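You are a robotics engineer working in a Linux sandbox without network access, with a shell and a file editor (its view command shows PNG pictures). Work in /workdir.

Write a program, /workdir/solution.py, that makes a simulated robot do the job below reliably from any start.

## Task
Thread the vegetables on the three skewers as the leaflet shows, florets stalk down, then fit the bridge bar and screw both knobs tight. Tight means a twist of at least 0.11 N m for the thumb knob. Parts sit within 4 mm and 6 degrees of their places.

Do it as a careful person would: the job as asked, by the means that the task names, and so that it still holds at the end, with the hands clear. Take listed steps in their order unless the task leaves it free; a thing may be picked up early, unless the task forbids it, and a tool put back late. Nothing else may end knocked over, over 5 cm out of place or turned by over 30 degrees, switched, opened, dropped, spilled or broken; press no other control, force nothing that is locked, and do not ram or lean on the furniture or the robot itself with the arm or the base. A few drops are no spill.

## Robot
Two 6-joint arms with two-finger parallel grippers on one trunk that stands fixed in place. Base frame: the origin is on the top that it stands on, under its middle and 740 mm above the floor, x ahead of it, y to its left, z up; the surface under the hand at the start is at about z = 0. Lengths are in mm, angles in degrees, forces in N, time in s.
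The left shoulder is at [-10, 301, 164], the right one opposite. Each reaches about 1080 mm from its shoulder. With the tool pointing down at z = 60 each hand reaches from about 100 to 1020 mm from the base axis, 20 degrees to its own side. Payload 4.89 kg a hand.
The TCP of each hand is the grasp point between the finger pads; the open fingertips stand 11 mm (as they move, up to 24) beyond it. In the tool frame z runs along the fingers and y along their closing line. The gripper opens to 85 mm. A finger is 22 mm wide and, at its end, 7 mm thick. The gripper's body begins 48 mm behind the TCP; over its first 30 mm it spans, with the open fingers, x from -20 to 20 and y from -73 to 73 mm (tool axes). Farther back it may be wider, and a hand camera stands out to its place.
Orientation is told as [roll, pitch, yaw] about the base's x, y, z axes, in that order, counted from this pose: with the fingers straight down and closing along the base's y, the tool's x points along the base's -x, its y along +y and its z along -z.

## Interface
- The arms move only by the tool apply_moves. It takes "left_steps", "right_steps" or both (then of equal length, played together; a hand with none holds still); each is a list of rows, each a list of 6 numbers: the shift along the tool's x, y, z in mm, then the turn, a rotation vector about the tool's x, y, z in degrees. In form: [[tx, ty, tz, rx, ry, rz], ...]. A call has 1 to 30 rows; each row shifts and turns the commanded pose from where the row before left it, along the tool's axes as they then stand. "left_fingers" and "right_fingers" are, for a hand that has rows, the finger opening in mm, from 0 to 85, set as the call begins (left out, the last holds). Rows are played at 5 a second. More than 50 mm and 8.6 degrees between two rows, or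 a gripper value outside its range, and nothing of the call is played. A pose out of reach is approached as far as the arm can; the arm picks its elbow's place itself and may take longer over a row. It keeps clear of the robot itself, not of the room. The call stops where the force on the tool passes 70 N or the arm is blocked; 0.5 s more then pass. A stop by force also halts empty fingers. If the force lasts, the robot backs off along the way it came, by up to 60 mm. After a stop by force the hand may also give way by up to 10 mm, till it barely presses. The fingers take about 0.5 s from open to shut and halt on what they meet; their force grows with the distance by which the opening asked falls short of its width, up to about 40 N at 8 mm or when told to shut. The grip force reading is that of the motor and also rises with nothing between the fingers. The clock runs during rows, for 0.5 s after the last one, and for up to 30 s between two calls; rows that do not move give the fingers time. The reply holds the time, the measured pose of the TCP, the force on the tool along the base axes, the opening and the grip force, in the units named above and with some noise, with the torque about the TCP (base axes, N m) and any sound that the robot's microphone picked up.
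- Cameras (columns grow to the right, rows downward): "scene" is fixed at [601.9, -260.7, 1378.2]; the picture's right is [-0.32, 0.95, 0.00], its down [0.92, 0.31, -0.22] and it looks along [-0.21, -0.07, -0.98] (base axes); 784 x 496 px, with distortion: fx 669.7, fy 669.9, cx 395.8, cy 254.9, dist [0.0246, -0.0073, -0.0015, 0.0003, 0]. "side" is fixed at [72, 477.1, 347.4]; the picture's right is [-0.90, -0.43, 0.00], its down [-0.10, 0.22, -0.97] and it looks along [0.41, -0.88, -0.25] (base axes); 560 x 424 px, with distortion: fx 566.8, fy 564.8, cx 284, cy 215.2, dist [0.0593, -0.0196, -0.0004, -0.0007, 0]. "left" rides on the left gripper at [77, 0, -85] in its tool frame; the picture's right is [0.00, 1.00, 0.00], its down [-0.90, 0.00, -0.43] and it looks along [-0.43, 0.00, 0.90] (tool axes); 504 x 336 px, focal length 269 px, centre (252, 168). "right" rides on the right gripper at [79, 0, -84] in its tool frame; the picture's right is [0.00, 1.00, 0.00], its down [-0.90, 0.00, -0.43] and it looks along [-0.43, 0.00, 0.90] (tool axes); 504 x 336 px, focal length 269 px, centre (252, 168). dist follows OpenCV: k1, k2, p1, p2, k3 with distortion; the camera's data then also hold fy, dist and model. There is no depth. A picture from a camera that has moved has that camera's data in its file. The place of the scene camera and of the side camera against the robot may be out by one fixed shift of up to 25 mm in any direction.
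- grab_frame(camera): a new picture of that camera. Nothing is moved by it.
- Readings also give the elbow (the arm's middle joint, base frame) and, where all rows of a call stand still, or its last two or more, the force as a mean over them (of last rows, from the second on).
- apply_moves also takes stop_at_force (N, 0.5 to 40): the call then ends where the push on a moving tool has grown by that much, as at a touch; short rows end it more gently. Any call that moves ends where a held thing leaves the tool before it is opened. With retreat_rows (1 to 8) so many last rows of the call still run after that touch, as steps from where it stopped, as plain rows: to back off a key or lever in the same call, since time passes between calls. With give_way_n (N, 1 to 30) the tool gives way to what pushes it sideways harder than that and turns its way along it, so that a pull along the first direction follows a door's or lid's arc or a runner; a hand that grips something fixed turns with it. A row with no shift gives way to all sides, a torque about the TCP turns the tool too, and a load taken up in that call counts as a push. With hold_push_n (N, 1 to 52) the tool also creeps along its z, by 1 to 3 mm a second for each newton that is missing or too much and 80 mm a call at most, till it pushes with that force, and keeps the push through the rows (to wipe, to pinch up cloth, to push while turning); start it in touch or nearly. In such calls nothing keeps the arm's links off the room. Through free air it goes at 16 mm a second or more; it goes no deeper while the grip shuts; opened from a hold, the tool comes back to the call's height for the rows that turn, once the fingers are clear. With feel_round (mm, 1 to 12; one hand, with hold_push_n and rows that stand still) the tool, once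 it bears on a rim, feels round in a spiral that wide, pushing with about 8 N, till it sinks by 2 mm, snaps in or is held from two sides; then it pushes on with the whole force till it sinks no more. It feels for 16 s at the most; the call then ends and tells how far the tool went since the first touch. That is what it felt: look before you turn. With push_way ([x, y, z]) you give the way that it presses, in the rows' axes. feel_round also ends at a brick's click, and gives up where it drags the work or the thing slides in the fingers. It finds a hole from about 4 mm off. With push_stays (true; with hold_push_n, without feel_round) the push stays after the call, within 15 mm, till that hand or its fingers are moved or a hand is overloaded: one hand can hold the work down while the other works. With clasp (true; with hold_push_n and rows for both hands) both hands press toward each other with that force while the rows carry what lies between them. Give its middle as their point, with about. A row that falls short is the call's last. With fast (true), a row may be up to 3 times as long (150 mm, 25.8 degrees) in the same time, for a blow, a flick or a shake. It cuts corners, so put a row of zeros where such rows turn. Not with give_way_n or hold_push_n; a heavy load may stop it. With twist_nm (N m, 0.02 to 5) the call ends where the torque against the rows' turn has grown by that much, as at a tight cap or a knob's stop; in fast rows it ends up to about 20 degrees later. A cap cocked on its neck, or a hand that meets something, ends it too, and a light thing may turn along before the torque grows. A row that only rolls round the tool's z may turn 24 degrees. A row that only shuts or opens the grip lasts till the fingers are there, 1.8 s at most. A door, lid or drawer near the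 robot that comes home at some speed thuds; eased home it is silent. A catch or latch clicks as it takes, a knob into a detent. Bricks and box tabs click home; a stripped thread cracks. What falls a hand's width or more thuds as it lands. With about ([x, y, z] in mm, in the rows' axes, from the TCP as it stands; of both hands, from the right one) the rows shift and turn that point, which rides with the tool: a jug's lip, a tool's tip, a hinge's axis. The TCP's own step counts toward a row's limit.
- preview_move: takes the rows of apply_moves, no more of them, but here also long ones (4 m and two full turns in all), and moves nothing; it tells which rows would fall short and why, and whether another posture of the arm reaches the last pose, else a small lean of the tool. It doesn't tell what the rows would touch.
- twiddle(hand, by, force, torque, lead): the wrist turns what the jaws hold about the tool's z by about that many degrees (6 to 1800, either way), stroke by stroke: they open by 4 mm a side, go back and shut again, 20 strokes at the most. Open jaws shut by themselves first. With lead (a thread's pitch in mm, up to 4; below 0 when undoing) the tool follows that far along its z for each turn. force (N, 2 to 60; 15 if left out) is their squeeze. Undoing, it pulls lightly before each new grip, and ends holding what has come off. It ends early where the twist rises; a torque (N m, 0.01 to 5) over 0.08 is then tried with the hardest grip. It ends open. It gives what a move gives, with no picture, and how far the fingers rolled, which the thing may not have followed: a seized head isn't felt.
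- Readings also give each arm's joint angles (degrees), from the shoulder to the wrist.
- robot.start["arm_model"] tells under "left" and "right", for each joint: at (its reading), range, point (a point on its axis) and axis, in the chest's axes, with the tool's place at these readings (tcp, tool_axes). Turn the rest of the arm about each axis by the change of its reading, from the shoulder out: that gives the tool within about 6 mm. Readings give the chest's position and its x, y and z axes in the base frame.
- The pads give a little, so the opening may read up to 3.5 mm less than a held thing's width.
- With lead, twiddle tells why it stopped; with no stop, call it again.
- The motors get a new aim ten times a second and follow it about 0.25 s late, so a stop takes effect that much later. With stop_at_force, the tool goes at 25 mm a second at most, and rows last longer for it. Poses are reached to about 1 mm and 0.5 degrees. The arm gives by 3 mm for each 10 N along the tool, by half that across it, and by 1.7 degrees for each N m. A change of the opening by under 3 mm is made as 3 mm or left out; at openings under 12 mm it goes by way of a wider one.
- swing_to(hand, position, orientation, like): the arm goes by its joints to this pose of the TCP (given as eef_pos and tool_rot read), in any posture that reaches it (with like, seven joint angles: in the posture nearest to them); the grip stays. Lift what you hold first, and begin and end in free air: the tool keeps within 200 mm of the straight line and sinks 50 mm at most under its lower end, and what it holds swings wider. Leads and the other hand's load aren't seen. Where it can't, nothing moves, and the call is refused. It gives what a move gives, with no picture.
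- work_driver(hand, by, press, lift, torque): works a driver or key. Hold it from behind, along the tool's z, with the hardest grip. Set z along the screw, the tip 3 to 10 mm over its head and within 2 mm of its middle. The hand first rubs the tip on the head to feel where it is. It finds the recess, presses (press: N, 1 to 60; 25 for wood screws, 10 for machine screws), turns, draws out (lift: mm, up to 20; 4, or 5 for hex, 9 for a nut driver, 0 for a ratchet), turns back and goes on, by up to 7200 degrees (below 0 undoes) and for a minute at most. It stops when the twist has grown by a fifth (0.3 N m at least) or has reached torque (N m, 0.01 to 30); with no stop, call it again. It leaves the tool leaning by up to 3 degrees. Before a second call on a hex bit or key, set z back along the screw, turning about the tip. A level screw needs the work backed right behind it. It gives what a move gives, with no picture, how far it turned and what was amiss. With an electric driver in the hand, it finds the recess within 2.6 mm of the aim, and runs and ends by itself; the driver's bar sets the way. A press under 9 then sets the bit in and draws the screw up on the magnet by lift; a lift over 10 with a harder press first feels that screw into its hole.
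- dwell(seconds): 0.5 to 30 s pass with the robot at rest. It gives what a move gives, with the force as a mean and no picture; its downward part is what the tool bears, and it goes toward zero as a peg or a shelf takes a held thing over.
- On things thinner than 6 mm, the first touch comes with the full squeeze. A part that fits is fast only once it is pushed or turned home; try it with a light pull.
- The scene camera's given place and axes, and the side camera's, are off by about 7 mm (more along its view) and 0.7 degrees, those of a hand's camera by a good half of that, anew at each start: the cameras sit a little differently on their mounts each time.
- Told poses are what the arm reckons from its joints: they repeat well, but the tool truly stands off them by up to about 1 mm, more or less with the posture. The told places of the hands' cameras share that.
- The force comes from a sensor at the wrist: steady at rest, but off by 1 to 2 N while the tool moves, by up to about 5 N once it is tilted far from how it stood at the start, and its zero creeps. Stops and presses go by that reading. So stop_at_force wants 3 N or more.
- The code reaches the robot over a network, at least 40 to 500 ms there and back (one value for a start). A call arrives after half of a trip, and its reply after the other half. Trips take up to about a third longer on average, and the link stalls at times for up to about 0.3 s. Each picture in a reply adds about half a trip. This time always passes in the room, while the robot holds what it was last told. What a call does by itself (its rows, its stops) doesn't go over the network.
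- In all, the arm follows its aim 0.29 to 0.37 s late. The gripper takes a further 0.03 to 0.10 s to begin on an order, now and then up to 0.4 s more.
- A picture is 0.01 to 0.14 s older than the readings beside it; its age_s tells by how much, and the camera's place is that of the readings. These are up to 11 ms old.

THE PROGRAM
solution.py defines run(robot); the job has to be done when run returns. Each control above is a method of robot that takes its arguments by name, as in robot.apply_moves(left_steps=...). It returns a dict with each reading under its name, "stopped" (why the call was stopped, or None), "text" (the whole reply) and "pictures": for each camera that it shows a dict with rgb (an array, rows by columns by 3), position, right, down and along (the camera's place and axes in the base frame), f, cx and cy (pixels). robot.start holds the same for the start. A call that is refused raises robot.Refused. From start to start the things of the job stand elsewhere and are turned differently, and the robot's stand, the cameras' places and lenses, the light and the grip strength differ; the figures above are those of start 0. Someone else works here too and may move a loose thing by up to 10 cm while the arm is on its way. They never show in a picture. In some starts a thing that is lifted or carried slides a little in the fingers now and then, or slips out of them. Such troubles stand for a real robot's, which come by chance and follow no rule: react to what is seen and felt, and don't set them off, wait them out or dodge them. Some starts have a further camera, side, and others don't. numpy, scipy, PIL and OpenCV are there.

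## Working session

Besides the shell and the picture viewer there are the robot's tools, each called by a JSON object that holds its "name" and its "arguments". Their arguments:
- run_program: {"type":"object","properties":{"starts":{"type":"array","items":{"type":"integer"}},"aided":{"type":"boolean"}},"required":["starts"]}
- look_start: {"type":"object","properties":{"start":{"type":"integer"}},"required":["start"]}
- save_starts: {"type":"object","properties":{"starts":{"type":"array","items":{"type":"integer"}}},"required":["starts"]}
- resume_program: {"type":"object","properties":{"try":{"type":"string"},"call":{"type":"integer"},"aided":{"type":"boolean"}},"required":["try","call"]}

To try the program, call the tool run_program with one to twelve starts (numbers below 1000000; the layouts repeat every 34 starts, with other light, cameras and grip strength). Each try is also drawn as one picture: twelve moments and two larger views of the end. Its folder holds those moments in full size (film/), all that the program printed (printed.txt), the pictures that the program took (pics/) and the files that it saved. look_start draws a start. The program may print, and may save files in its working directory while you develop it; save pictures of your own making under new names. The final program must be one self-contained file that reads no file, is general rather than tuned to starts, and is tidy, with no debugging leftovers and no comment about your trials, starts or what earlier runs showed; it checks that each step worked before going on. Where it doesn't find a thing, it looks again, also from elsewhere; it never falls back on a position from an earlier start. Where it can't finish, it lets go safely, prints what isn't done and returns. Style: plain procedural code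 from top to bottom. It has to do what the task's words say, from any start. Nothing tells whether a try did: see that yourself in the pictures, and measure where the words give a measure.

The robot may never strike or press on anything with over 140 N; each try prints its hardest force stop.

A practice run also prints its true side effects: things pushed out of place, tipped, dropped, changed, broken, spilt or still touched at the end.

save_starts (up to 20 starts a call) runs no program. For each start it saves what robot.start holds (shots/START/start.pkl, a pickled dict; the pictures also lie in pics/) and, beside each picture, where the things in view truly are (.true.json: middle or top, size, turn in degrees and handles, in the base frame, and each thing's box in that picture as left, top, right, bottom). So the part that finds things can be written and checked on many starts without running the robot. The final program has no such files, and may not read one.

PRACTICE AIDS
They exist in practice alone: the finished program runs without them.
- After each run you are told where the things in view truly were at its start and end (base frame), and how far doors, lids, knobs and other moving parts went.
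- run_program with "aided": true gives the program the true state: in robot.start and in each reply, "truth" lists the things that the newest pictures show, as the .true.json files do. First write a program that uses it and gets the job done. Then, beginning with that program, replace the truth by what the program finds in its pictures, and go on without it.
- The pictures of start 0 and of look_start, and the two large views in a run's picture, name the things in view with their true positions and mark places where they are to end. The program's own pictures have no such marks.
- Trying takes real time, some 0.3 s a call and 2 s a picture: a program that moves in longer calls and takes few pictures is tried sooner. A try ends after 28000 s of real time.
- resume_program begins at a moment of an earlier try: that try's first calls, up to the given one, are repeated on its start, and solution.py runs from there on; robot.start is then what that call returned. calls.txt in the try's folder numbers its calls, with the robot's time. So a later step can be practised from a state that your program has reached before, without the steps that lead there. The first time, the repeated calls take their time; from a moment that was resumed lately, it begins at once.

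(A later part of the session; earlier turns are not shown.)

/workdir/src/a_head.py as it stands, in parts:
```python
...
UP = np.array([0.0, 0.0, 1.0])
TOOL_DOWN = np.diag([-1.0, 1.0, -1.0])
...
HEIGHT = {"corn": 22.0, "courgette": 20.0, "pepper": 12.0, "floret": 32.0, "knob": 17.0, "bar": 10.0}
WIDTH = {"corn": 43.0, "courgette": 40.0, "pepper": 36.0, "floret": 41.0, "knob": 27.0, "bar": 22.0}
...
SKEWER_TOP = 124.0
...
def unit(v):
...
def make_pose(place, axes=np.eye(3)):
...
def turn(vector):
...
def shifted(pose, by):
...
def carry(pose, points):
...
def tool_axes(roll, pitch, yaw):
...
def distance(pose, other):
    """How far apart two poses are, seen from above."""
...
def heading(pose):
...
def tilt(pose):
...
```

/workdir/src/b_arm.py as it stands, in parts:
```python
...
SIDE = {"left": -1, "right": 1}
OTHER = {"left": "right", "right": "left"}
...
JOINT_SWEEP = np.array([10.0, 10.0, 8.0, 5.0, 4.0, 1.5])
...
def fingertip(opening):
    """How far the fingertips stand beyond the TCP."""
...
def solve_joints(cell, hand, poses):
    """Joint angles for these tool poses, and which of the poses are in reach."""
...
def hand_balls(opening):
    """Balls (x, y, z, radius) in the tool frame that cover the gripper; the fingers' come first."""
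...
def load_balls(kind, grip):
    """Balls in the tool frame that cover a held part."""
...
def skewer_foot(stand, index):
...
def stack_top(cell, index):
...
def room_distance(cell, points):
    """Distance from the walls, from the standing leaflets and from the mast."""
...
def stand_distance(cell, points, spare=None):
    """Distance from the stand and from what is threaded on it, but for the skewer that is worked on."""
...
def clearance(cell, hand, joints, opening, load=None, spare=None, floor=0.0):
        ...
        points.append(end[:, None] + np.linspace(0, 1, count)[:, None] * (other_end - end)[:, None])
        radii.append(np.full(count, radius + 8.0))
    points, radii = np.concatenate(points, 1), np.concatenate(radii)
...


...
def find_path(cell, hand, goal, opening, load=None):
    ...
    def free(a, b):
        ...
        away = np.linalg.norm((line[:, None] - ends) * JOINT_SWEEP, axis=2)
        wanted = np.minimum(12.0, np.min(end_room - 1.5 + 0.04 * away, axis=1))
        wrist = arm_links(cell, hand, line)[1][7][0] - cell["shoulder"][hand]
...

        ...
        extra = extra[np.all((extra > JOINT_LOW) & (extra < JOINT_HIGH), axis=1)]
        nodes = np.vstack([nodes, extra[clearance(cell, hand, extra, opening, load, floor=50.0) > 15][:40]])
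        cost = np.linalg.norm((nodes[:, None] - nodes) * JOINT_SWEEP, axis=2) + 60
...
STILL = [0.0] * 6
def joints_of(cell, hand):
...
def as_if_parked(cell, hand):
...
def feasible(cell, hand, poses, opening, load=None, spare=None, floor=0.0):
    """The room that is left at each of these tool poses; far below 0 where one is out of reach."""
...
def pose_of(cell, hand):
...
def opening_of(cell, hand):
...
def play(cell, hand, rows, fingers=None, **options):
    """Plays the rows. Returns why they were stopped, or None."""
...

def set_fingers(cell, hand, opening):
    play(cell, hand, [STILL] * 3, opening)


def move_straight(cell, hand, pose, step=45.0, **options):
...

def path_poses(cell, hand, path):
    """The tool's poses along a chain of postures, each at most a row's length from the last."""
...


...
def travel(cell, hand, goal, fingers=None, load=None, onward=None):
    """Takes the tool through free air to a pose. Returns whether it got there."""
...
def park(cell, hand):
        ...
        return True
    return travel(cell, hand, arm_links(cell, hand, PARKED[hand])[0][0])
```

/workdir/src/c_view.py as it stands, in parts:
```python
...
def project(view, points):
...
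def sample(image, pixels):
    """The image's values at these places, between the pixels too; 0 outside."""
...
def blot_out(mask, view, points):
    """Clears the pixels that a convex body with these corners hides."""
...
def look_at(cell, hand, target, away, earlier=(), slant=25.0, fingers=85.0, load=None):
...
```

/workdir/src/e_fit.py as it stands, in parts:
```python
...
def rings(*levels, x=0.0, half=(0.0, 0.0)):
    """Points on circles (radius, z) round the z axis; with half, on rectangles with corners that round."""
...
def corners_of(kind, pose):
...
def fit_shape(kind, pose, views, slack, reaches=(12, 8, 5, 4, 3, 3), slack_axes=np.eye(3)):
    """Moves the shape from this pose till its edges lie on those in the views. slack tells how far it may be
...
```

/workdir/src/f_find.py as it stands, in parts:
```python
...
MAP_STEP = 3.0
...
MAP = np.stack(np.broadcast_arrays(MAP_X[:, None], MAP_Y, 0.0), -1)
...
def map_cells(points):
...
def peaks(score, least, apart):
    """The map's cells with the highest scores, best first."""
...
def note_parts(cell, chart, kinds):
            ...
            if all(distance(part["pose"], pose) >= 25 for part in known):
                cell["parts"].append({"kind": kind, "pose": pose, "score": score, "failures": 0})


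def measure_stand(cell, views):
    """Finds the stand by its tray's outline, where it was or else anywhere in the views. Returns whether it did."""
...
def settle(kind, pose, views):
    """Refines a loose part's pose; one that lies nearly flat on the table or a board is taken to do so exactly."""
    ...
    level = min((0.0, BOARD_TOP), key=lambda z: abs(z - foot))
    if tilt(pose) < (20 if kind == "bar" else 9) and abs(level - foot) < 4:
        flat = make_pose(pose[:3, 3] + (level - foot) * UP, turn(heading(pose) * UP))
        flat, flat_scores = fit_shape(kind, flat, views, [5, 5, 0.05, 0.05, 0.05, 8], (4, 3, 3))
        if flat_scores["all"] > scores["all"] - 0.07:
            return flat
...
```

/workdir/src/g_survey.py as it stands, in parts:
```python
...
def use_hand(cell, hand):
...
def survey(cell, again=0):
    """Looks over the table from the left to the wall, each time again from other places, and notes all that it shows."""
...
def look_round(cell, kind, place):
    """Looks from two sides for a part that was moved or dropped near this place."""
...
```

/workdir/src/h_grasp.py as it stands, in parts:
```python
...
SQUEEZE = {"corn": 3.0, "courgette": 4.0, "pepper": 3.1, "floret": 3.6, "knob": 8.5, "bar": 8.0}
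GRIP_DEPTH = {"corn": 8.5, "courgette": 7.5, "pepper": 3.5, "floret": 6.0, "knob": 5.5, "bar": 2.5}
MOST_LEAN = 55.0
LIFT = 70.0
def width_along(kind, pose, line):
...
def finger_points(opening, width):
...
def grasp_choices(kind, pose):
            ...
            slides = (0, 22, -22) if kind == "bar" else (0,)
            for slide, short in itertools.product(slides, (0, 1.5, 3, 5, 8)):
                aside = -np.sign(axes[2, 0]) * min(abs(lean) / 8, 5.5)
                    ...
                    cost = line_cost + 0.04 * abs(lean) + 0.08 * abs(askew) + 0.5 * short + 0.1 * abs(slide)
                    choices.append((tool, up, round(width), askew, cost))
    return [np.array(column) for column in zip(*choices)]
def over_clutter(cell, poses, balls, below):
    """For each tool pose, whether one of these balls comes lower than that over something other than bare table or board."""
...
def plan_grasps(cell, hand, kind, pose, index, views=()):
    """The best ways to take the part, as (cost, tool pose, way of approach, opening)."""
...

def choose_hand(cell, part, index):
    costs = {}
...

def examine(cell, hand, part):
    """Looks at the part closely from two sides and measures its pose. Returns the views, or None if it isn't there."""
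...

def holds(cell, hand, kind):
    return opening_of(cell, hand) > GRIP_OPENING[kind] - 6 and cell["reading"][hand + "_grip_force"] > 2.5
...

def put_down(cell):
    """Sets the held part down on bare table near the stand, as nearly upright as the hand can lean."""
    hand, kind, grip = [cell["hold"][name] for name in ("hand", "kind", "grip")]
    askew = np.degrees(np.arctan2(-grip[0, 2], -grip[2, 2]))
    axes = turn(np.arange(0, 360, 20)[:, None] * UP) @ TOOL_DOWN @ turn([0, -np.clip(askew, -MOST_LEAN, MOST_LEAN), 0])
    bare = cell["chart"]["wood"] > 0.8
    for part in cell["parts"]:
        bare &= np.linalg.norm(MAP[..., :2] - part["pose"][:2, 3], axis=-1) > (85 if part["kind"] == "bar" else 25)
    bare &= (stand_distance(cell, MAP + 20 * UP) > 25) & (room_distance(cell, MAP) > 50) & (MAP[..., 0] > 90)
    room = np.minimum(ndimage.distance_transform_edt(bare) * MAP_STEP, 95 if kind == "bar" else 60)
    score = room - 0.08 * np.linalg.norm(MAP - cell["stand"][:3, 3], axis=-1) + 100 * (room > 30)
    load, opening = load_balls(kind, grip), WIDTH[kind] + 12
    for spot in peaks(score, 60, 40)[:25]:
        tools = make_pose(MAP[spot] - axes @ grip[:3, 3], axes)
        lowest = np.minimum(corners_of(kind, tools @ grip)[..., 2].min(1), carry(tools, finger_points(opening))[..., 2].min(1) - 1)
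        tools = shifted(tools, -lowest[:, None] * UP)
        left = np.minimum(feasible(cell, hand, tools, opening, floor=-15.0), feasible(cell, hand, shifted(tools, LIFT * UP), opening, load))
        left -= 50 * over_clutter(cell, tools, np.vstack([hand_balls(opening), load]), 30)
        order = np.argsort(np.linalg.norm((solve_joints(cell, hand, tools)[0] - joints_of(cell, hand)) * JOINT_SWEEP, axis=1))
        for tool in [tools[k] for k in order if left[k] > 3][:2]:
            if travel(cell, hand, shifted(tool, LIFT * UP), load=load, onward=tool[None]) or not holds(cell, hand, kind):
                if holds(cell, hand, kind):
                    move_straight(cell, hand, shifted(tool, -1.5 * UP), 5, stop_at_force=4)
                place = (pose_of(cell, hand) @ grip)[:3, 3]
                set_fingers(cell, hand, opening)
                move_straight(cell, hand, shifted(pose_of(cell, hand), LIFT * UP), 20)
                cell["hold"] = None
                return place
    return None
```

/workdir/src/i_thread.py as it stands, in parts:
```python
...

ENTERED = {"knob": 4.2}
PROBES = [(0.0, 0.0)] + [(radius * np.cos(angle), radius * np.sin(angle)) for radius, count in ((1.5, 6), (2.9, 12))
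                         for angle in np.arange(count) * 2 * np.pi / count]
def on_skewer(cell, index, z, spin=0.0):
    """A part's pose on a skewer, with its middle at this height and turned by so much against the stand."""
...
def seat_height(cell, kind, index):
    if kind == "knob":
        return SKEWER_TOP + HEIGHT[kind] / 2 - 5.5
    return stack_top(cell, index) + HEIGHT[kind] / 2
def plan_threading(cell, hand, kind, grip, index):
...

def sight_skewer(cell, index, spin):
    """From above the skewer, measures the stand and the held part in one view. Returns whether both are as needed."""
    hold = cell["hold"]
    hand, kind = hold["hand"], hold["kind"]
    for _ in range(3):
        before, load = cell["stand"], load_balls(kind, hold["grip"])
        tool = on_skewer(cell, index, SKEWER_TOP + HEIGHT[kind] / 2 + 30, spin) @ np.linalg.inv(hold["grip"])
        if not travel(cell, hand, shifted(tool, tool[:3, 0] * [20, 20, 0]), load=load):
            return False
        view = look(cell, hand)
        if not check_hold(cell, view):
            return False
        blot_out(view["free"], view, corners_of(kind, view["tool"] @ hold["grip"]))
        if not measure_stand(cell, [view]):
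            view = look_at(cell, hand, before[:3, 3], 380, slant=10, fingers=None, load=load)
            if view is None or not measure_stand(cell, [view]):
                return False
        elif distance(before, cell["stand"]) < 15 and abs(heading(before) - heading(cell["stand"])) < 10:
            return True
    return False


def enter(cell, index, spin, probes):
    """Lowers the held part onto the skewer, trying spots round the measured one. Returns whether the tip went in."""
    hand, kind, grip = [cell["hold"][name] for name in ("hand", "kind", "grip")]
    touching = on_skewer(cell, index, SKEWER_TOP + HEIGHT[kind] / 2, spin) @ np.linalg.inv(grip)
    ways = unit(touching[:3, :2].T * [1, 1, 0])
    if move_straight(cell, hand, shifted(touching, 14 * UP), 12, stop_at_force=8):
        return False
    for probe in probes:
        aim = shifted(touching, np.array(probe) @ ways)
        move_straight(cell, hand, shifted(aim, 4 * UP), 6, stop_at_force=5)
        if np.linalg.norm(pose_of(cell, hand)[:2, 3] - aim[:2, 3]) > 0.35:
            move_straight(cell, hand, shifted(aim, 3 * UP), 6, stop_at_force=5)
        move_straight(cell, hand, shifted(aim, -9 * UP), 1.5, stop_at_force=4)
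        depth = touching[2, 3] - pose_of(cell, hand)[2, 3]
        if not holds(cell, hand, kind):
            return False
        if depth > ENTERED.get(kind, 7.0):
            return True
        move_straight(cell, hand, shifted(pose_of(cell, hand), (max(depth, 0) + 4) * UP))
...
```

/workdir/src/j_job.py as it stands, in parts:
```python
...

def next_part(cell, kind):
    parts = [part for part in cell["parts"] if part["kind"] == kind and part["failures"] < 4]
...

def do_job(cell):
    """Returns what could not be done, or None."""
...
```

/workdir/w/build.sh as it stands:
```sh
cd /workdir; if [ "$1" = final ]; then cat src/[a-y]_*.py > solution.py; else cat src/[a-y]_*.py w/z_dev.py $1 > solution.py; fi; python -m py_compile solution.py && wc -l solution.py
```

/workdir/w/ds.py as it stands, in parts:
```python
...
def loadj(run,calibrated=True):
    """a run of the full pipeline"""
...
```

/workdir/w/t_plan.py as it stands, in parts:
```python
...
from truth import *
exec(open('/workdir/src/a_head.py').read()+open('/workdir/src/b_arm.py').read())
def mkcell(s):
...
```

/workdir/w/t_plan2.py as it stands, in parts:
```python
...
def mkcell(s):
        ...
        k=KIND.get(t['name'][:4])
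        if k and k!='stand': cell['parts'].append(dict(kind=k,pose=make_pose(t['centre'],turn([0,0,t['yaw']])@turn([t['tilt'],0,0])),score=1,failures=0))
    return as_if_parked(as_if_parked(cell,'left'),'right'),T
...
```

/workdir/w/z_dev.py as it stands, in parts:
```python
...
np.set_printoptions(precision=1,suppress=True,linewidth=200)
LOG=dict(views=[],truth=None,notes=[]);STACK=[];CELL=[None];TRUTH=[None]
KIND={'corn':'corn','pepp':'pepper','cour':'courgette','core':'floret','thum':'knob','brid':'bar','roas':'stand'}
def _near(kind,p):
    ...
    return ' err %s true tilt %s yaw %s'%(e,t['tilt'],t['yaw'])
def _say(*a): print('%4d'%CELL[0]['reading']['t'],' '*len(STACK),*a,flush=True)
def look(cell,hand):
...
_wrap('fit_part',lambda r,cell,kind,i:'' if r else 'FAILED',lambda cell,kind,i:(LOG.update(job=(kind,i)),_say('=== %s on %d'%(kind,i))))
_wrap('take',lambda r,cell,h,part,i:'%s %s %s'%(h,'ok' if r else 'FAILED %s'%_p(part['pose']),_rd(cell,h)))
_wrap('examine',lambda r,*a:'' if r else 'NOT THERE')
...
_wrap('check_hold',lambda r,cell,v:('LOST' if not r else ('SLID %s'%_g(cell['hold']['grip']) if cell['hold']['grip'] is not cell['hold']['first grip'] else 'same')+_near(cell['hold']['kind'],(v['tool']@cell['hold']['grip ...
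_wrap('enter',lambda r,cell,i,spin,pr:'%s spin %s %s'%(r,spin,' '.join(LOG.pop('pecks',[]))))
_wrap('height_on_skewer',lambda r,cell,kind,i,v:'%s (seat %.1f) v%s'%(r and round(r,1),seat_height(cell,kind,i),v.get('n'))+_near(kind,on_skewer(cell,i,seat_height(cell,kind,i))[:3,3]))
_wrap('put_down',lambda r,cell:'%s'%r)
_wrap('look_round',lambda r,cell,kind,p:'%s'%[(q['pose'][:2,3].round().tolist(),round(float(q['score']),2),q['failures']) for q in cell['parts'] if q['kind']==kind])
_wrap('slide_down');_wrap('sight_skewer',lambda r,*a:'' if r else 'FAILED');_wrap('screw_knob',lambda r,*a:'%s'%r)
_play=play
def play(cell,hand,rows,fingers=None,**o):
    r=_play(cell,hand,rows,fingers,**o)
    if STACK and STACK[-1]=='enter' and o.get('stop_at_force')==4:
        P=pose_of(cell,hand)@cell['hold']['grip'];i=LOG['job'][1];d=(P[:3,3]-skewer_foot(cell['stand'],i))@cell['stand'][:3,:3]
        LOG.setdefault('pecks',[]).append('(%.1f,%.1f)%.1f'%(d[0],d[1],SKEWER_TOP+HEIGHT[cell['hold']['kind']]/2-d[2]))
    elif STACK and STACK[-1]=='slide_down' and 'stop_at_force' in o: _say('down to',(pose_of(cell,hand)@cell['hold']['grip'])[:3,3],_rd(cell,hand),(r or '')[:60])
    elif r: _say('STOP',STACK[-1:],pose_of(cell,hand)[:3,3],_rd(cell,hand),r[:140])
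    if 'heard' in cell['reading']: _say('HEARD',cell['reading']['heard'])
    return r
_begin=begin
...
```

View /workdir/w/a.png

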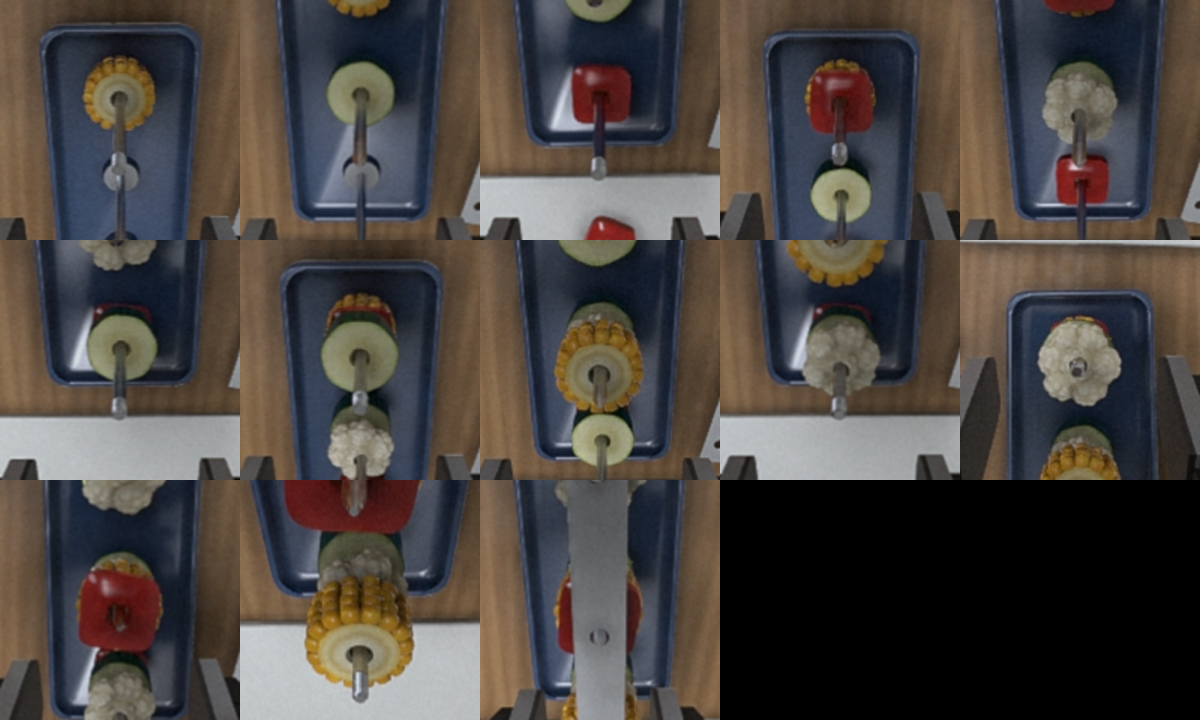

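```bash
cd /workdir && cp -r src w/src_v1 && python - <<'EOF'
def edit(p):
    global s,path
    path=p;s=open(p).read()
def save(): open(path,'w').write(s)
def sub(a,b,new):
    global s
    i=s.index(a);j=s.index(b,i) if b else len(s)
    s=s[:i]+new+s[j:]
def rep(a,b):
    global s
    assert a in s,a
    s=s.replace(a,b)

edit('src/b_arm.py')
rep("radius + 8.0","radius + 5.0")
rep("np.minimum(12.0, np.min(end_room","np.minimum(14.0, np.min(end_room")
rep("floor=50.0) > 15][:40]","floor=50.0) > 17][:40]")
rep('''def set_fingers(''','''def force_on(cell, hand):
    return np.array(cell["reading"][hand + "_wrist_force"])


def set_fingers(''')
rep('''def path_poses(''','''def lift(cell, hand, by, step=20.0):
    return move_straight(cell, hand, shifted(pose_of(cell, hand), by), step)


def path_poses(''')
save()

edit('src/f_find.py')
rep('''    if tilt(pose) < (20 if kind == "bar" else 9) and abs(level - foot) < 4:''','''    if tilt(pose) < (20 if kind == "bar" else 14) and abs(level - foot) < 4:''')
rep('''        if flat_scores["all"] > scores["all"] - 0.07:''','''        if flat_scores["all"] > scores["all"] - (0.2 if tilt(pose) < 8 and kind != "bar" else 0.05):''')
save()

edit('src/h_grasp.py')
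rep('"floret": 6.0, "knob"','"floret": 10.0, "knob"')
rep("(0, 1.5, 3, 5, 8))","(0, 1.5, 3, 5, 7.5, 10))")
rep("""choices.append((tool, up, round(width), askew, cost))""","""choices.append((tool, up, round(width), askew, cost))""")
sub('def choose_hand','def examine','''def plan_drag(cell, hand, part):
    """Ways to draw a part to where the fingers get round it, as (cost, tool pose on its top, shift), best first."""
    kind, place = part["kind"], part["pose"][:3, 3]
    shifts = np.array([turn(way * UP)[0] * far for way in range(0, 360, 30) for far in (45, 80)])
    bare = cell["chart"]["wood" if place[2] < HEIGHT[kind] / 2 + 5 or tilt(part["pose"]) > 5 else "white"] > 0.6
    bare |= np.linalg.norm(MAP[..., :2] - place[:2], axis=-1) < 36
    track = place + np.linspace(0, 1, 8)[:, None, None, None] * shifts[:, None] + rings((WIDTH[kind] / 2 + 2, 0))
    blocked = np.mean(~bare[map_cells(track)], axis=(0, 2))
    grips = np.array([tool_axes(0, lean, way) for way in range(0, 360, 30) for lean in (0, 20, -20, 40, -40)])
    tools = make_pose((place + shifts)[:, None] - 18 * grips[:, :, 2], grips)
    ways = sum(np.sum(feasible(as_if_parked(cell, OTHER[arm]), arm, tools, 55.0, floor=-15.0) > 0, axis=1) for arm in SIDE)
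    shift = shifts[np.argmax(np.log(ways + 0.1) - 40 * blocked - np.linalg.norm(shifts, axis=1) / 100)]
    axes = np.array([tool_axes(roll, pitch, way) for way in range(0, 360, 15) for roll in range(-50, 51, 25) for pitch in range(-40, 41, 20)])
    tips = np.array([(x, y, fingertip(0.0)) for x in (-11, 0, 11) for y in (-7, 0, 7)]) @ axes.transpose(0, 2, 1)
    low = tips[..., 2:] < tips[..., 2:].min(1, keepdims=True) + 1
    top = np.r_[place[:2], corners_of(kind, part["pose"])[:, 2].max()]
    tools = make_pose(top - np.sum(tips * low, 1) / low.sum(1), axes)
    room = np.min([feasible(cell, hand, shifted(tools, by), 0.0) for by in (45 * UP, -5 * UP, shift - 5 * UP, shift + 45 * UP)], axis=0)
    costs = tilt(tools @ make_pose([0, 0, 0], TOOL_DOWN)) / 10 + np.maximum(12 - room, 0)
    return [(costs[k], tools[k], shift) for k in np.argsort(costs) if room[k] > -3]


def choose_hand(cell, part, index):
    costs = {}
    for hand in SIDE:
        alone = as_if_parked(cell, OTHER[hand])
        plans = plan_grasps(alone, hand, part["kind"], part["pose"], index)
        costs[hand] = plans[0][0] if plans else 40 + min((plan[0] for plan in plan_drag(alone, hand, part)), default=100)
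        costs[hand] += 3 * (hand != cell["hand"]) + 5 * part["hands failed"].count(hand)
    return min(costs, key=costs.get)


''')
sub('def holds','def put_down','''def drag(cell, hand, part):
    """Draws a part out of a corner with the shut fingertips resting lightly on it."""
    for _, tool, shift in plan_drag(cell, hand, part)[:20:4]:
        if travel(cell, hand, shifted(tool, 45 * UP), 0.0, onward=np.array([tool, shifted(tool, shift)])):
            if move_straight(cell, hand, shifted(tool, -6 * UP), 3, stop_at_force=3):
                touching = pose_of(cell, hand)
                move_straight(cell, hand, shifted(touching, shift), 4, hold_push_n=4, push_way=list(-touching[2, :3]))
                part["pose"] = shifted(part["pose"], shift)
            lift(cell, hand, 50 * UP)
            return


def holds(cell):
    """Whether the part that was taken is still between the fingers."""
    hold = cell["hold"]
    return (hold is not None and cell["reading"][hold["hand"] + "_grip_force"] > 2.5
            and opening_of(cell, hold["hand"]) > hold["width"] - SQUEEZE[hold["kind"]] - 6)


def close_on(cell, hand, kind, width):
    """Closes the fingers just enough to hold the part without bruising it. Returns whether they found it."""
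    for tighter in (0.0, 1.5, 3.0):
        if tighter:
            set_fingers(cell, hand, opening_of(cell, hand) + 4)
        play(cell, hand, [STILL] * 5, width - SQUEEZE[kind] - tighter)
        if cell["reading"][hand + "_grip_force"] > 6:
            return abs(opening_of(cell, hand) - width) < 6
    return False


def measure_hold(cell, view):
    """Measures how the part sits in the fingers, where it may have slid."""
    kind, grip, tool = cell["hold"]["kind"], cell["hold"]["grip"], view["tool"]
    expected = project(view, corners_of(kind, tool @ grip))
    pose, scores = fit_shape(kind, tool @ grip, [view], [1.0, 0.7, 0.1, 0.3, 0.3, 1], (6, 4, 3, 3), tool[:3, :3])
    fits = []
    for x, z, lean in itertools.product((-6, 0, 6), (-3, 3, 9), (-20, 0, 20)):
        guess = tool @ make_pose(grip[:3, 3] + [x, 0, z], turn([0, lean, 0]) @ grip[:3, :3])
        other, other_scores = fit_shape(kind, guess, [view], [4, 1, 3, 0.7, 6, 1.5], (12, 8, 5, 3, 3), tool[:3, :3])
        off = np.linalg.norm(project(view, corners_of(kind, other)) - expected, axis=1).mean()
        fits.append((other_scores["all"] - 0.004 * off, off, other))
    score, off, other = max(fits, key=lambda fit: fit[0])
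    cell["hold"]["grip"] = np.linalg.inv(tool) @ (other if off > 3 and score > scores["all"] + 0.02 else pose)


def take(cell, hand, part, index, views):
    """Picks the part up. Returns whether the fingers closed on it."""
    kind, plans = part["kind"], plan_grasps(cell, hand, part["kind"], part["pose"], index, views)
    if not plans or part["hands failed"].count(hand) == 2:
        drag(cell, hand, part)
        return False
    for _, tool, up, opening in plans[:40:5]:
        if travel(cell, hand, shifted(tool, LIFT * up), opening, onward=tool[None]):
            break
    else:
        return False
    view = look(cell, hand)
    if fit_shape(kind, part["pose"], [view], [1, 1, 1, 1, 1, 1], (4, 3))[1]["all"] < 0.35:
        return False
    before, part["pose"] = part["pose"], settle(kind, part["pose"], views + [view])
    tool, width = shifted(tool, part["pose"][:3, 3] - before[:3, 3]), width_along(kind, part["pose"], tool[:3, 1])
    stopped = move_straight(cell, hand, shifted(tool, 6 * up), 6, stop_at_force=6) or move_straight(cell, hand, tool, 3, stop_at_force=6)
    if (not stopped or np.linalg.norm(pose_of(cell, hand)[:3, 3] - tool[:3, 3]) < 2.5) and close_on(cell, hand, kind, width):
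        grip = np.linalg.inv(pose_of(cell, hand)) @ part["pose"]
        upright = turn(np.degrees(np.cross(grip[:3, 2], unit(grip[:3, 2] * [1, 0, 1]))))
        cell["hold"] = {"hand": hand, "kind": kind, "width": width, "grip": make_pose(grip[:3, 3] * [1, 0, 1], upright @ grip[:3, :3])}
        cell["parts"] = [other for other in cell["parts"] if other is not part]
    else:
        set_fingers(cell, hand, opening)
    lift(cell, hand, LIFT * up)
    return cell["hold"] is not None


''')
sub('def put_down',None,'''def put_down(cell):
    """Sets the held part down on bare table near the stand, as nearly upright as the hand can lean, and lets it go."""
    hand, kind, grip, width = [cell["hold"][name] for name in ("hand", "kind", "grip", "width")]
    askew = np.degrees(np.arctan2(-grip[0, 2], -grip[2, 2]))
    axes = turn(np.arange(0, 360, 20)[:, None] * UP) @ TOOL_DOWN @ turn([0, -np.clip(askew, -MOST_LEAN, MOST_LEAN), 0])
    bare = cell["chart"]["wood"] > 0.8
    for part in cell["parts"]:
        bare &= np.linalg.norm(MAP[..., :2] - part["pose"][:2, 3], axis=-1) > (85 if part["kind"] == "bar" else 25)
    bare &= (stand_distance(cell, MAP + 20 * UP) > 25) & (room_distance(cell, MAP) > 50) & (MAP[..., 0] > 180)
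    room = np.minimum(ndimage.distance_transform_edt(bare) * MAP_STEP, 95 if kind == "bar" else 50)
    score = room - 0.08 * np.linalg.norm(MAP - cell["stand"][:3, 3], axis=-1) + 100 * (room > 30)
    load, opening = load_balls(kind, grip), width + 12
    for spot in peaks(score, 60, 40)[:25]:
        tools = make_pose(MAP[spot] - axes @ grip[:3, 3], axes)
        lowest = np.minimum(corners_of(kind, tools @ grip)[..., 2].min(1), carry(tools, finger_points(opening, width))[..., 2].min(1) - 1)
        tools = shifted(tools, -lowest[:, None] * UP)
        left = np.minimum(feasible(cell, hand, tools, opening, floor=-15.0), feasible(cell, hand, shifted(tools, LIFT * UP), opening, load))
        left -= 50 * over_clutter(cell, tools, np.vstack([hand_balls(opening), load]), 30)
        order = np.argsort(np.linalg.norm((solve_joints(cell, hand, tools)[0] - joints_of(cell, hand)) * JOINT_SWEEP, axis=1))
        for tool in [tools[k] for k in order if left[k] > 3][:2]:
            if holds(cell) and travel(cell, hand, shifted(tool, LIFT * UP), load=load, onward=tool[None]):
                move_straight(cell, hand, shifted(tool, -1.5 * UP), 5, stop_at_force=4)
                set_fingers(cell, hand, opening)
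                lift(cell, hand, LIFT * UP)
                return


''')
save()

edit('src/i_thread.py')
rep('ENTERED = {"knob": 4.2}\n','''KNOB_LEAD_IN = 5.5
THREAD_PITCH = 1.0
TIGHT = 0.16
''')
rep("return SKEWER_TOP + HEIGHT[kind] / 2 - 5.5","return SKEWER_TOP + HEIGHT[kind] / 2 - KNOB_LEAD_IN")
sub('def sight_skewer',None,'''def sight_skewer(cell, index, spin):
    """From above the skewer, measures the stand and the held part in one view. Returns whether that worked."""
    hold = cell["hold"]
    hand, kind = hold["hand"], hold["kind"]
    for _ in range(3):
        before, load = cell["stand"], load_balls(kind, hold["grip"])
        tool = on_skewer(cell, index, SKEWER_TOP + HEIGHT[kind] / 2 + 30, spin) @ np.linalg.inv(hold["grip"])
        if not (holds(cell) and travel(cell, hand, shifted(tool, tool[:3, 0] * [20, 20, 0]), load=load) and holds(cell)):
            return False
        view = look(cell, hand)
        measure_hold(cell, view)
        blot_out(view["free"], view, corners_of(kind, view["tool"] @ hold["grip"]))
        if not measure_stand(cell, [view]):
            view = look_at(cell, hand, before[:3, 3], 380, slant=10, fingers=None, load=load)
            if view is None or not measure_stand(cell, [view]):
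                return False
            before = cell["stand"]
            return travel(cell, hand, on_skewer(cell, index, SKEWER_TOP + HEIGHT[kind] / 2 + 30, spin) @ np.linalg.inv(hold["grip"]), load=load)
        if distance(before, cell["stand"]) < 15 and abs(heading(before) - heading(cell["stand"])) < 10:
            return True
    return False


def enter(cell, index, spin, lowest, probes):
    """Feels for the skewer's tip round its measured place and guides the held part down. Returns whether it is on."""
    hold = cell["hold"]
    hand, kind = hold["hand"], hold["kind"]
    touching, deepest = on_skewer(cell, index, np.array([[SKEWER_TOP + HEIGHT[kind] / 2], [lowest]]), spin) @ np.linalg.inv(hold["grip"])
    ways = unit(touching[:3, :2].T * [1, 1, 0])
    if move_straight(cell, hand, shifted(touching, 14 * UP), 12, stop_at_force=8):
        return False
    for probe in probes:
        aim = shifted(touching, np.array(probe) @ ways)
        stopped = move_straight(cell, hand, shifted(aim, 4 * UP), 6, stop_at_force=5)
        if not stopped and distance(pose_of(cell, hand), aim) > 0.35:
            stopped = move_straight(cell, hand, shifted(aim, 3 * UP), 6, stop_at_force=5)
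        if not stopped:
            move_straight(cell, hand, shifted(aim, -9 * UP), 1.5, stop_at_force=4)
        tool = pose_of(cell, hand)
        if holds(cell) and kind != "knob" and touching[2, 3] - tool[2, 3] > 4.5:
            move_straight(cell, hand, shifted(tool, (deepest[2, 3] - tool[2, 3]) * UP), 4, stop_at_force=8, give_way_n=3)
        depth = touching[2, 3] - pose_of(cell, hand)[2, 3]
        if not holds(cell) or depth > (KNOB_LEAD_IN - 1 if kind == "knob" else 11):
            return holds(cell)
        lift(cell, hand, (max(depth, 0) + 4) * UP)
        if depth < -1:
            hold["grip"] = np.linalg.inv(tool) @ shifted(tool @ hold["grip"], depth * UP)
            return False
    return False


def let_go(cell, hand):
    """Opens the fingers a little and draws them up, clear of the skewers."""
    set_fingers(cell, hand, opening_of(cell, hand) + 10)
    lift(cell, hand, (SKEWER_TOP + 62 - pose_of(cell, hand)[2, 3]) * UP, 15)


def turn_knob(cell, hand, most):
    """Screws the knob between the fingers down. Returns how far it turned till it was tight, or None."""
    turned = 0.0
    while turned < most:
        cell["reading"] = cell["robot"].twiddle(hand=hand, by=min(most, 720), lead=THREAD_PITCH, torque=TIGHT)
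        turned += cell["reading"]["fingers rolled"]
        if cell["reading"]["stopped"]:
            return turned if "torque asked" in cell["reading"]["stopped"] else None
    return None


def is_on_skewer(cell, kind, index, view):
    """Whether the view shows a part of this kind at its place on the skewer, by its colour and its edges."""
    z = stack_top(cell, 1) + HEIGHT["bar"] + HEIGHT[kind] / 2 if kind == "knob" else seat_height(cell, kind, index)
    pose, scores = fit_shape(kind, on_skewer(cell, index, z), [view], [0.7, 0.7, 3, 1, 1, 10], (8, 5, 3, 3))
    radius = {"corn": 18.0, "bar": 8.0, "knob": 8.0}.get(kind, 12.0)
    pixels = project(view, carry(pose, rings((radius, min(HEIGHT[kind] / 2, 11)))))
    colour = sample(view["maps"]["metal" if kind == "bar" else kind] * view["free"], pixels).mean()
    return colour + scores.get("face", scores.get("body", 0)) > 0.8


def thread(cell, index):
    """Puts the held part on a skewer and lets go of it there. Returns whether it did."""
    hand, kind = cell["hold"]["hand"], cell["hold"]["kind"]
    for probes in (PROBES[:7], PROBES[:7], PROBES):
        for spin, _ in plan_threading(cell, hand, kind, cell["hold"]["grip"], index)[:9:3]:
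            if sight_skewer(cell, index, spin):
                break
        else:
            return False
        heights = [z for other, z in plan_threading(cell, hand, kind, cell["hold"]["grip"], index) if other == spin]
        if heights and enter(cell, index, spin, heights[0], probes):
            done = kind != "knob" or turn_knob(cell, hand, 3600) is not None
            let_go(cell, hand)
            return done
        if not holds(cell):
            return False
        lift(cell, hand, 20 * UP)
    return False


''')
rep("            before = cell[\"stand\"]\n            return travel","            return travel")
save()

edit('src/f_find.py')
rep('"failures": 0})','"hands failed": []})')
save()

edit('src/j_job.py')
sub('def next_part','def do_job','''def next_part(cell, kind, searches):
    """The likeliest and nearest loose part of this kind that has not been tried too often."""
    parts = [part for part in cell["parts"] if part["kind"] == kind and len(part["hands failed"]) <= searches + 3 * part.get("sure", 0)]
    return min(parts, default=None, key=lambda part: 200 * len(part["hands failed"]) - 400 * part["score"] + distance(part["pose"], cell["stand"]))


def fetch(cell, part, index):
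    """Gets the part into the hand that suits it best. Returns whether it did."""
    for _ in range(2):
        hand = choose_hand(cell, part, index)
        views = examine(cell, hand, part) if use_hand(cell, hand) else None
        part["sure"] = views is not None
        if views is None or tilt(part["pose"]) < 5 and part["kind"] != "pepper" or choose_hand(cell, part, index) == hand:
            break
    if views and take(cell, hand, part, index, views):
        return True
    part["hands failed"].append(hand)
    look_round(cell, part["kind"], part["pose"][:3, 3])
    return False


def shows_threaded(cell, kind, index):
    """Looks, if need be also from elsewhere, whether a part of this kind sits on the skewer."""
    hand, top = cell["hand"], skewer_foot(cell["stand"], index) + stack_top(cell, index) * UP
    views = [look(cell, hand)]
    if not is_on_skewer(cell, kind, index, views[0]):
        views.append(look_at(cell, hand, top, 240, views, slant=18))
        if views[1] is None or not measure_stand(cell, views[1:]):
            return False
    return is_on_skewer(cell, kind, index, views[-1])


def fit_part(cell, kind, index):
    """Gets one part of this kind onto the skewer. Returns whether it is there."""
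    searches = 0
    for _ in range(25):
        part = next_part(cell, kind, searches)
        if part is None:
            searches += 1
            if searches > 3:
                return False
            survey(cell, searches)
        elif fetch(cell, part, index):
            hand = cell["hand"]
            threaded = holds(cell) and thread(cell, index)
            if holds(cell):
                put_down(cell)
            if holds(cell):
                return False
            place, cell["hold"] = pose_of(cell, hand)[:3, 3], None
            over_skewer = np.linalg.norm(place[:2] - skewer_foot(cell["stand"], index)[:2]) < 45
            if (threaded or over_skewer and kind != "knob") and shows_threaded(cell, kind, index):
                return True
            look_round(cell, kind, place)
    return False


''')
save()

edit('w/z_dev.py')
sub("_wrap('take'","_wrap('enter'","""_wrap('take',lambda r,cell,h,part,i,v:'%s %s %s'%(h,'ok '+_g(cell['hold']['grip']) if r else 'FAILED %s'%_p(part['pose']),_rd(cell,h)))
_wrap('examine',lambda r,cell,h,part:'' if r else 'NOT THERE %s'%part['pose'][:3,3])
_wrap('drag',lambda r,cell,h,part:'%s to %s'%(h,part['pose'][:3,3]))
_wrap('measure_hold',lambda r,cell,v:('SLID ' if np.linalg.norm(cell['hold']['grip'][:3,3]-LOG['g0'][:3,3])>2 or abs(cell['hold']['grip'][0,2]-LOG['g0'][0,2])>.06 else '')+_g(cell['hold']['grip'])+_near(cell['hold']['kind'],(v['tool']@cell['hold']['grip'])[:3,3]),lambda cell,v:LOG.update(g0=cell['hold']['grip']))
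""")
rep("lambda r,cell,i,spin,pr:","lambda r,cell,i,spin,lo,pr:")
sub("_wrap('height_on_skewer'","_wrap('put_down'","""_wrap('is_on_skewer',lambda r,cell,kind,i,v:'%s v%s'%(r,v.get('n'))+_near(kind,on_skewer(cell,i,seat_height(cell,kind,i))[:3,3]))
""")
rep("_wrap('put_down',lambda r,cell:'%s'%r)","_wrap('put_down',lambda r,cell:'%s'%pose_of(cell,cell['hand'])[:3,3])")
rep("q['failures']","len(q['hands failed'])")
rep("_wrap('slide_down');","")
rep("_wrap('screw_knob',lambda r,*a:'%s'%r)","_wrap('turn_knob',lambda r,*a:'%s'%r)")
rep("""'(%.1f,%.1f)%.1f'%(d[0],d[1],SKEWER_TOP+HEIGHT[cell['hold']['kind']]/2-d[2]))""","""'(%.1f,%.1f>%.1f,%.1f F%s)%.1f'%(*d0[:2],d[0],d[1],(force_on(cell,hand)@cell['stand'][:3,:3]),SKEWER_TOP+HEIGHT[cell['hold']['kind']]/2-d[2]))""")
rep("    r=_play(cell,hand,rows,fingers,**o)\n","    if STACK and STACK[-1]=='enter': d0=((pose_of(cell,hand)@cell['hold']['grip'])[:3,3]-skewer_foot(cell['stand'],LOG['job'][1]))@cell['stand'][:3,:3]\n    r=_play(cell,hand,rows,fingers,**o)\n")
rep("STACK[-1]=='slide_down' and 'stop_at_force' in o","STACK[-1]=='enter' and 'give_way_n' in o")
rep("print('%4d'%CELL[0]['reading']['t'],","print('%4d %4d'%(CELL[0]['reading']['t'],time.time()-T0),")
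rep("LOG=dict(","T0=time.time();LOG=dict(")
rep("    if 'heard' in cell['reading']: _say('HEARD',cell['reading']['heard'])\n","    x=[(a,b) for a,b in cell['reading'].items() if not a.startswith(('left','right','chest','stopped')) and a not in('text','truth','pictures','t')]\n    if x: _say('EXTRA',STACK[-1:],x)\n")
save()
edit('w/t_plan2.py');rep("score=1,failures=0","score=1,**{'hands failed':[]}");save()
EOF
cat > w/t2.py <<'EOF'
from ds import *
import time
cell,V,D=loadj('014_start12')
g=lambda G:'%5.1f %4.1f %5.1f a%5.1f'%(*G[:3,3],np.degrees(np.arctan2(-G[0,2],-G[2,2])))
for v in V:
    h=v.get('hold')
    if not h or 'sight' not in v['tag']: continue
    o=[];G=h['first grip'];t=time.process_time()
    for x,z,a in((0,0,0),(0,-4,0),(3,-2,0),(0,-8,0),(0,-2,15)):
        cell['hold']=dict(h,grip=make_pose(G[:3,3]+[x,0,z],turn([0,a,0])@G[:3,:3]));measure_hold(cell,v);o.append(g(cell['hold']['grip']))
    print('%3d %-5s'%(v['n'],h['kind'][:5]),g(G),'|',' | '.join(o),'%.1f'%((time.process_time()-t)/5))
EOF
sh w/build.sh; cd w; python t2.py
```

```text
1525 solution.py
 25 corn    1.1 -0.0  13.3 a -0.2 |   1.2 -0.0  13.3 a -0.4 |   0.9 -0.0  13.5 a -1.7 |   3.0  0.0  11.4 a -0.1 |   0.8 -0.1  13.6 a -2.1 |   1.5  0.0  12.8 a -0.3 0.3
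 31 courg   1.3  0.1  14.8 a  0.1 |   1.1  0.0  14.9 a -0.1 |  -0.1 -0.0  16.1 a -1.7 |   3.2  0.1  12.9 a  0.3 |  -0.0 -0.0  16.1 a -1.7 |  -0.1 -0.0  16.1 a -1.8 0.3
 37 peppe   0.7  0.0  20.0 a -0.2 |   1.4 -0.2  20.0 a -0.3 |   1.0 -0.1  20.6 a -2.9 |   3.3 -0.0  18.0 a -0.2 |   0.4 -0.2  21.2 a -3.7 |   0.8 -0.1  20.8 a -3.6 0.2
 43 peppe   1.9 -0.1  20.3 a -0.4 |   2.1 -0.4  20.3 a -0.4 |  -2.8 -0.3  27.1 a-16.0 |  -0.9 -0.3  24.1 a -8.8 |  -1.9 -0.3  25.6 a-13.8 |  -0.5 -0.4  23.5 a -8.3 0.2
 49 flore   1.2 -0.1  19.2 a  0.0 |   0.8 -0.2  19.2 a -0.0 |  -0.7 -0.1  21.0 a -2.2 |  -0.7 -0.1  21.1 a -2.1 |  -0.9 -0.2  21.2 a -2.1 |  -1.2 -0.1  21.6 a -2.3 0.3
 55 courg   0.5  0.1  15.2 a -0.1 |   0.6  0.1  15.2 a -0.3 |  -1.0  0.0  16.9 a -2.6 |   2.6 -0.0  13.2 a  0.1 |  -0.7  0.0  16.6 a -2.2 |  -0.7  0.0  16.5 a -2.2 0.3
 61 courg   0.8 -0.1  15.3 a  0.1 |   0.6 -0.1  15.3 a -0.1 |  -0.2 -0.2  16.0 a -1.9 |  -0.2 -0.2  16.1 a -1.5 |  -0.1 -0.2  15.9 a -1.9 |   0.1 -0.2  15.8 a -1.0 0.3
 67 corn    0.9 -0.0  14.1 a  0.1 |   0.9 -0.1  14.1 a -0.1 |   0.6 -0.1  14.4 a -1.4 |   2.9  0.0  12.1 a  0.2 |   0.7 -0.1  14.2 a -1.3 |   0.8 -0.1  14.2 a -1.0 0.3
 73 flore   0.6  0.2  18.8 a -0.2 |   0.2  0.1  18.8 a -0.2 |  -1.6 -0.2  20.4 a -3.9 |  -1.2 -0.1  19.9 a -4.0 |  -1.5 -0.2  20.5 a -2.4 |  -1.6 -0.2  20.5 a -2.9 0.3
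 79 flore  -4.2  0.1  19.4 a-29.8 |  -3.8 -0.1  19.4 a-29.8 |  -2.1  0.3  16.5 a-33.6 |  -2.2  0.3  16.5 a-33.5 |  -2.3  0.3  16.7 a-33.6 |  -2.4  0.3  16.7 a-34.0 0.2
 85 peppe  -0.6  0.1  20.1 a -5.4 |   0.1 -0.1  20.1 a -5.4 |  -1.3 -0.2  22.3 a-13.0 |   2.1  0.3  18.1 a -5.4 |  -1.4 -0.2  22.6 a-13.5 |  -0.9 -0.3  21.8 a-11.1 0.2
 91 corn    2.3 -0.7  18.0 a 30.0 |   2.6 -0.4  20.3 a 36.0 |   2.0 -0.5  19.2 a 28.1 |   4.4 -0.3  16.0 a 30.2 |   2.0 -0.5  19.2 a 28.1 |   4.1 -0.2  16.6 a 31.6 0.2
 92 corn    2.3 -0.7  18.0 a 30.0 |   3.1 -0.4  18.0 a 30.0 |   1.7 -0.4  19.3 a 27.1 |   4.4 -0.2  16.0 a 30.1 |   1.8 -0.3  19.2 a 27.4 |   1.9 -0.3  19.1 a 27.4 0.2
 98 bar    -0.7  0.0  22.2 a -0.0 |  -0.6  0.0  22.2 a  0.1 |  -0.7  0.0  22.4 a  0.1 |  -0.7  0.0  22.5 a  0.1 |  -0.7  0.0  22.5 a  0.1 |  -0.7  0.0  22.5 a  0.1 0.3
104 knob    1.0  0.2  18.1 a  0.1 |   1.2  0.1  18.1 a  0.1 |   1.3 -0.0  17.9 a  1.5 |   3.0  0.2  16.1 a  0.2 |   1.3 -0.0  17.7 a  2.3 |   0.8 -0.0  18.2 a  4.6 0.1
109 knob   -0.4  0.2  18.6 a  0.1 |  -0.5  0.1  18.7 a  0.1 |  -0.2  0.1  18.1 a  3.9 |   1.5  0.2  16.7 a  0.1 |  -0.5  0.1  18.5 a  2.8 |  -0.6  0.1  18.4 a  6.0 0.1
110 knob   -0.4  0.2  18.6 a  0.1 |  -0.6  0.1  18.6 a  0.1 |  -0.3  0.1  18.0 a  3.1 |   1.4  0.3  16.6 a  0.1 |  -0.4  0.1  18.3 a  2.3 |  -1.1  0.0  18.9 a  4.3 0.1
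```

```bash
cd /workdir && cat > w/ed.py <<'EOF'
s=path=None
def edit(p):
    global s,path
    save();path='/workdir/'+p;s=open(path).read()
def save():
    if path: open(path,'w').write(s)
def sub(a,b,new):
    global s
    i=s.index(a);j=s.index(b,i) if b else len(s)
    s=s[:i]+new+s[j:]
def rep(a,b):
    global s
    assert a in s,a
    s=s.replace(a,b)
import atexit;atexit.register(save)
EOF
cd w; python - <<'EOF'
from ed import *
edit('src/h_grasp.py')
sub('def measure_hold','def take','''def measure_hold(cell, view):
    """Measures how the part sits in the fingers, where it may have slid down or swung."""
    kind, tool = cell["hold"]["kind"], view["tool"]
    expected = tool @ cell["hold"]["grip"]
    across = unit(tool[:3, 1] * [1, 1, 0])
    axes = np.c_[np.cross(across, UP), across, UP]
    pose, scores = fit_shape(kind, expected, [view], [1.0, 0.7, 0.1, 0.3, 0.3, 1], (6, 4, 3, 3), axes)
    best = scores["all"] + 0.02
    for aside, down, lean in itertools.product((-7, 0, 7), (0, 5, 10), (-25, -12, 0, 12, 25)):
        guess = make_pose(expected[:3, 3] + axes @ [aside, 0, -down], turn(lean * tool[:3, 1]) @ expected[:3, :3])
        other, scores = fit_shape(kind, guess, [view], [0.7, 0.7, 4, 0.5, 1.5, 1], (12, 8, 5, 3, 3), axes)
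        score = scores["all"] - 0.006 * abs(lean) - 0.01 * abs(aside)
        off = np.linalg.norm(project(view, corners_of(kind, other)) - project(view, corners_of(kind, expected)), axis=1).mean()
        if off > 3 and score > best:
            pose, best = other, score
    cell["hold"]["grip"] = np.linalg.inv(tool) @ pose


''')
EOF
sed -i 's/((0,0,0),(0,-4,0),(3,-2,0),(0,-8,0),(0,-2,15))/((0,0,0),(0,-4,0),(5,0,0),(0,-8,0),(0,-2,15))/' t2.py; python t2.py
```

```text
 25 corn    1.1 -0.0  13.3 a -0.2 |   1.2 -0.0  13.3 a -0.4 |   1.0 -0.0  13.4 a -1.2 |   1.3 -0.0  13.3 a -0.3 |   1.0 -0.0  13.3 a -1.2 |   1.1 -0.0  13.4 a -0.6 0.4
 31 courg   1.3  0.1  14.8 a  0.1 |   1.1  0.0  14.9 a -0.1 |   0.4  0.0  15.7 a -1.1 |   1.3  0.0  14.9 a -0.1 |   0.4  0.0  15.6 a -1.1 |   0.5  0.0  15.5 a -0.6 0.3
 37 peppe   0.7  0.0  20.0 a -0.2 |   1.4 -0.2  20.0 a -0.3 |   0.8 -0.2  20.7 a -1.6 |   1.7 -0.2  19.9 a -0.3 |   0.9 -0.2  20.6 a -1.6 |   1.2 -0.2  20.1 a  0.3 0.2
 43 peppe   1.9 -0.1  20.3 a -0.4 |   2.1 -0.4  20.3 a -0.4 |   1.9 -0.3  20.4 a -0.9 |   2.5 -0.3  20.2 a -0.4 |   2.1 -0.1  20.1 a -0.8 |   1.0 -0.4  18.2 a 14.6 0.2
 49 flore   1.2 -0.1  19.2 a  0.0 |   0.8 -0.2  19.2 a -0.0 |   0.3 -0.2  20.0 a -1.0 |  -1.1 -0.2  21.6 a -1.1 |   0.4 -0.1  19.8 a -1.0 |   0.4 -0.3  20.2 a  1.2 0.3
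 55 courg   0.5  0.1  15.2 a -0.1 |   0.6  0.1  15.2 a -0.3 |  -0.2  0.0  16.0 a -1.5 |  -0.9  0.0  16.8 a -2.0 |  -0.1  0.0  16.0 a -1.5 |  -0.0  0.0  15.9 a -1.1 0.4
 61 courg   0.8 -0.1  15.3 a  0.1 |   0.6 -0.1  15.3 a -0.1 |   0.4 -0.2  15.5 a -1.2 |   0.8 -0.1  15.2 a -0.1 |   0.5 -0.1  15.3 a -1.2 |   0.5 -0.2  15.3 a -0.6 0.3
 67 corn    0.9 -0.0  14.1 a  0.1 |   0.9 -0.1  14.1 a -0.1 |   0.8 -0.1  14.2 a -0.7 |   1.1 -0.1  14.0 a -0.1 |   0.9 -0.1  14.1 a -0.7 |   1.0 -0.1  14.0 a -0.1 0.4
 73 flore   0.6  0.2  18.8 a -0.2 |   0.2  0.1  18.8 a -0.2 |   0.0  0.1  19.3 a -0.9 |   1.3  0.4  18.8 a -0.2 |   0.1  0.0  19.0 a -1.0 |   0.5 -0.3  16.8 a 14.8 0.3
 79 flore  -4.2  0.1  19.4 a-29.8 |  -3.9 -0.1  19.5 a-29.8 |  -4.2  0.1  18.8 a-31.9 |  -2.1  0.0  17.7 a-29.8 |  -0.9  0.3  16.1 a-30.7 |  -6.2  0.1  19.6 a-37.8 0.3
 85 peppe  -0.6  0.1  20.1 a -5.4 |   0.0 -0.1  20.2 a -5.4 |  -0.5 -0.1  20.7 a -6.2 |   0.8 -0.1  19.7 a -5.4 |  -0.6 -0.1  20.8 a -6.2 |  -0.5 -0.1  20.6 a -4.2 0.3
 91 corn    2.3 -0.7  18.0 a 30.0 |   3.4 -0.4  17.4 a 30.1 |   3.8 -0.3  17.2 a 30.8 |   5.0 -0.2  15.4 a 31.9 |   4.8 -0.2  15.6 a 31.8 |   3.5 -0.4  17.5 a 31.5 0.3
 92 corn    2.3 -0.7  18.0 a 30.0 |   3.3 -0.5  17.5 a 30.0 |   3.8 -0.4  17.1 a 30.8 |   5.2 -0.3  15.2 a 32.0 |   4.8 -0.2  15.6 a 31.7 |   3.5 -0.4  17.5 a 31.6 0.3
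 98 bar    -0.7  0.0  22.2 a -0.0 |  -0.6  0.0  22.2 a  0.1 |  -0.7  0.0  22.5 a  0.1 |  -0.8  0.0  22.6 a  0.1 |  -0.7  0.0  22.5 a  0.1 |  -0.7  0.0  22.5 a  0.4 0.4
104 knob    1.0  0.2  18.1 a  0.1 |   1.2  0.1  18.1 a  0.1 |   0.9  0.1  18.4 a  0.1 |   1.4  0.1  18.1 a  0.1 |   1.0  0.1  18.3 a  0.2 |   1.0  0.0  18.2 a  2.9 0.1
109 knob   -0.4  0.2  18.6 a  0.1 |  -0.5  0.1  18.7 a  0.1 |  -0.8  0.1  19.1 a  0.1 |  -0.2  0.2  18.6 a  0.1 |  -0.7  0.1  18.9 a  0.2 |  -0.7  0.1  18.8 a  2.9 0.2
110 knob   -0.4  0.2  18.6 a  0.1 |  -0.6  0.1  18.6 a  0.1 |  -0.8  0.0  18.8 a  0.1 |  -0.4  0.1  18.6 a  0.1 |  -0.7  0.1  18.7 a  0.2 |  -0.7  0.1  18.5 a  2.9 0.2
```

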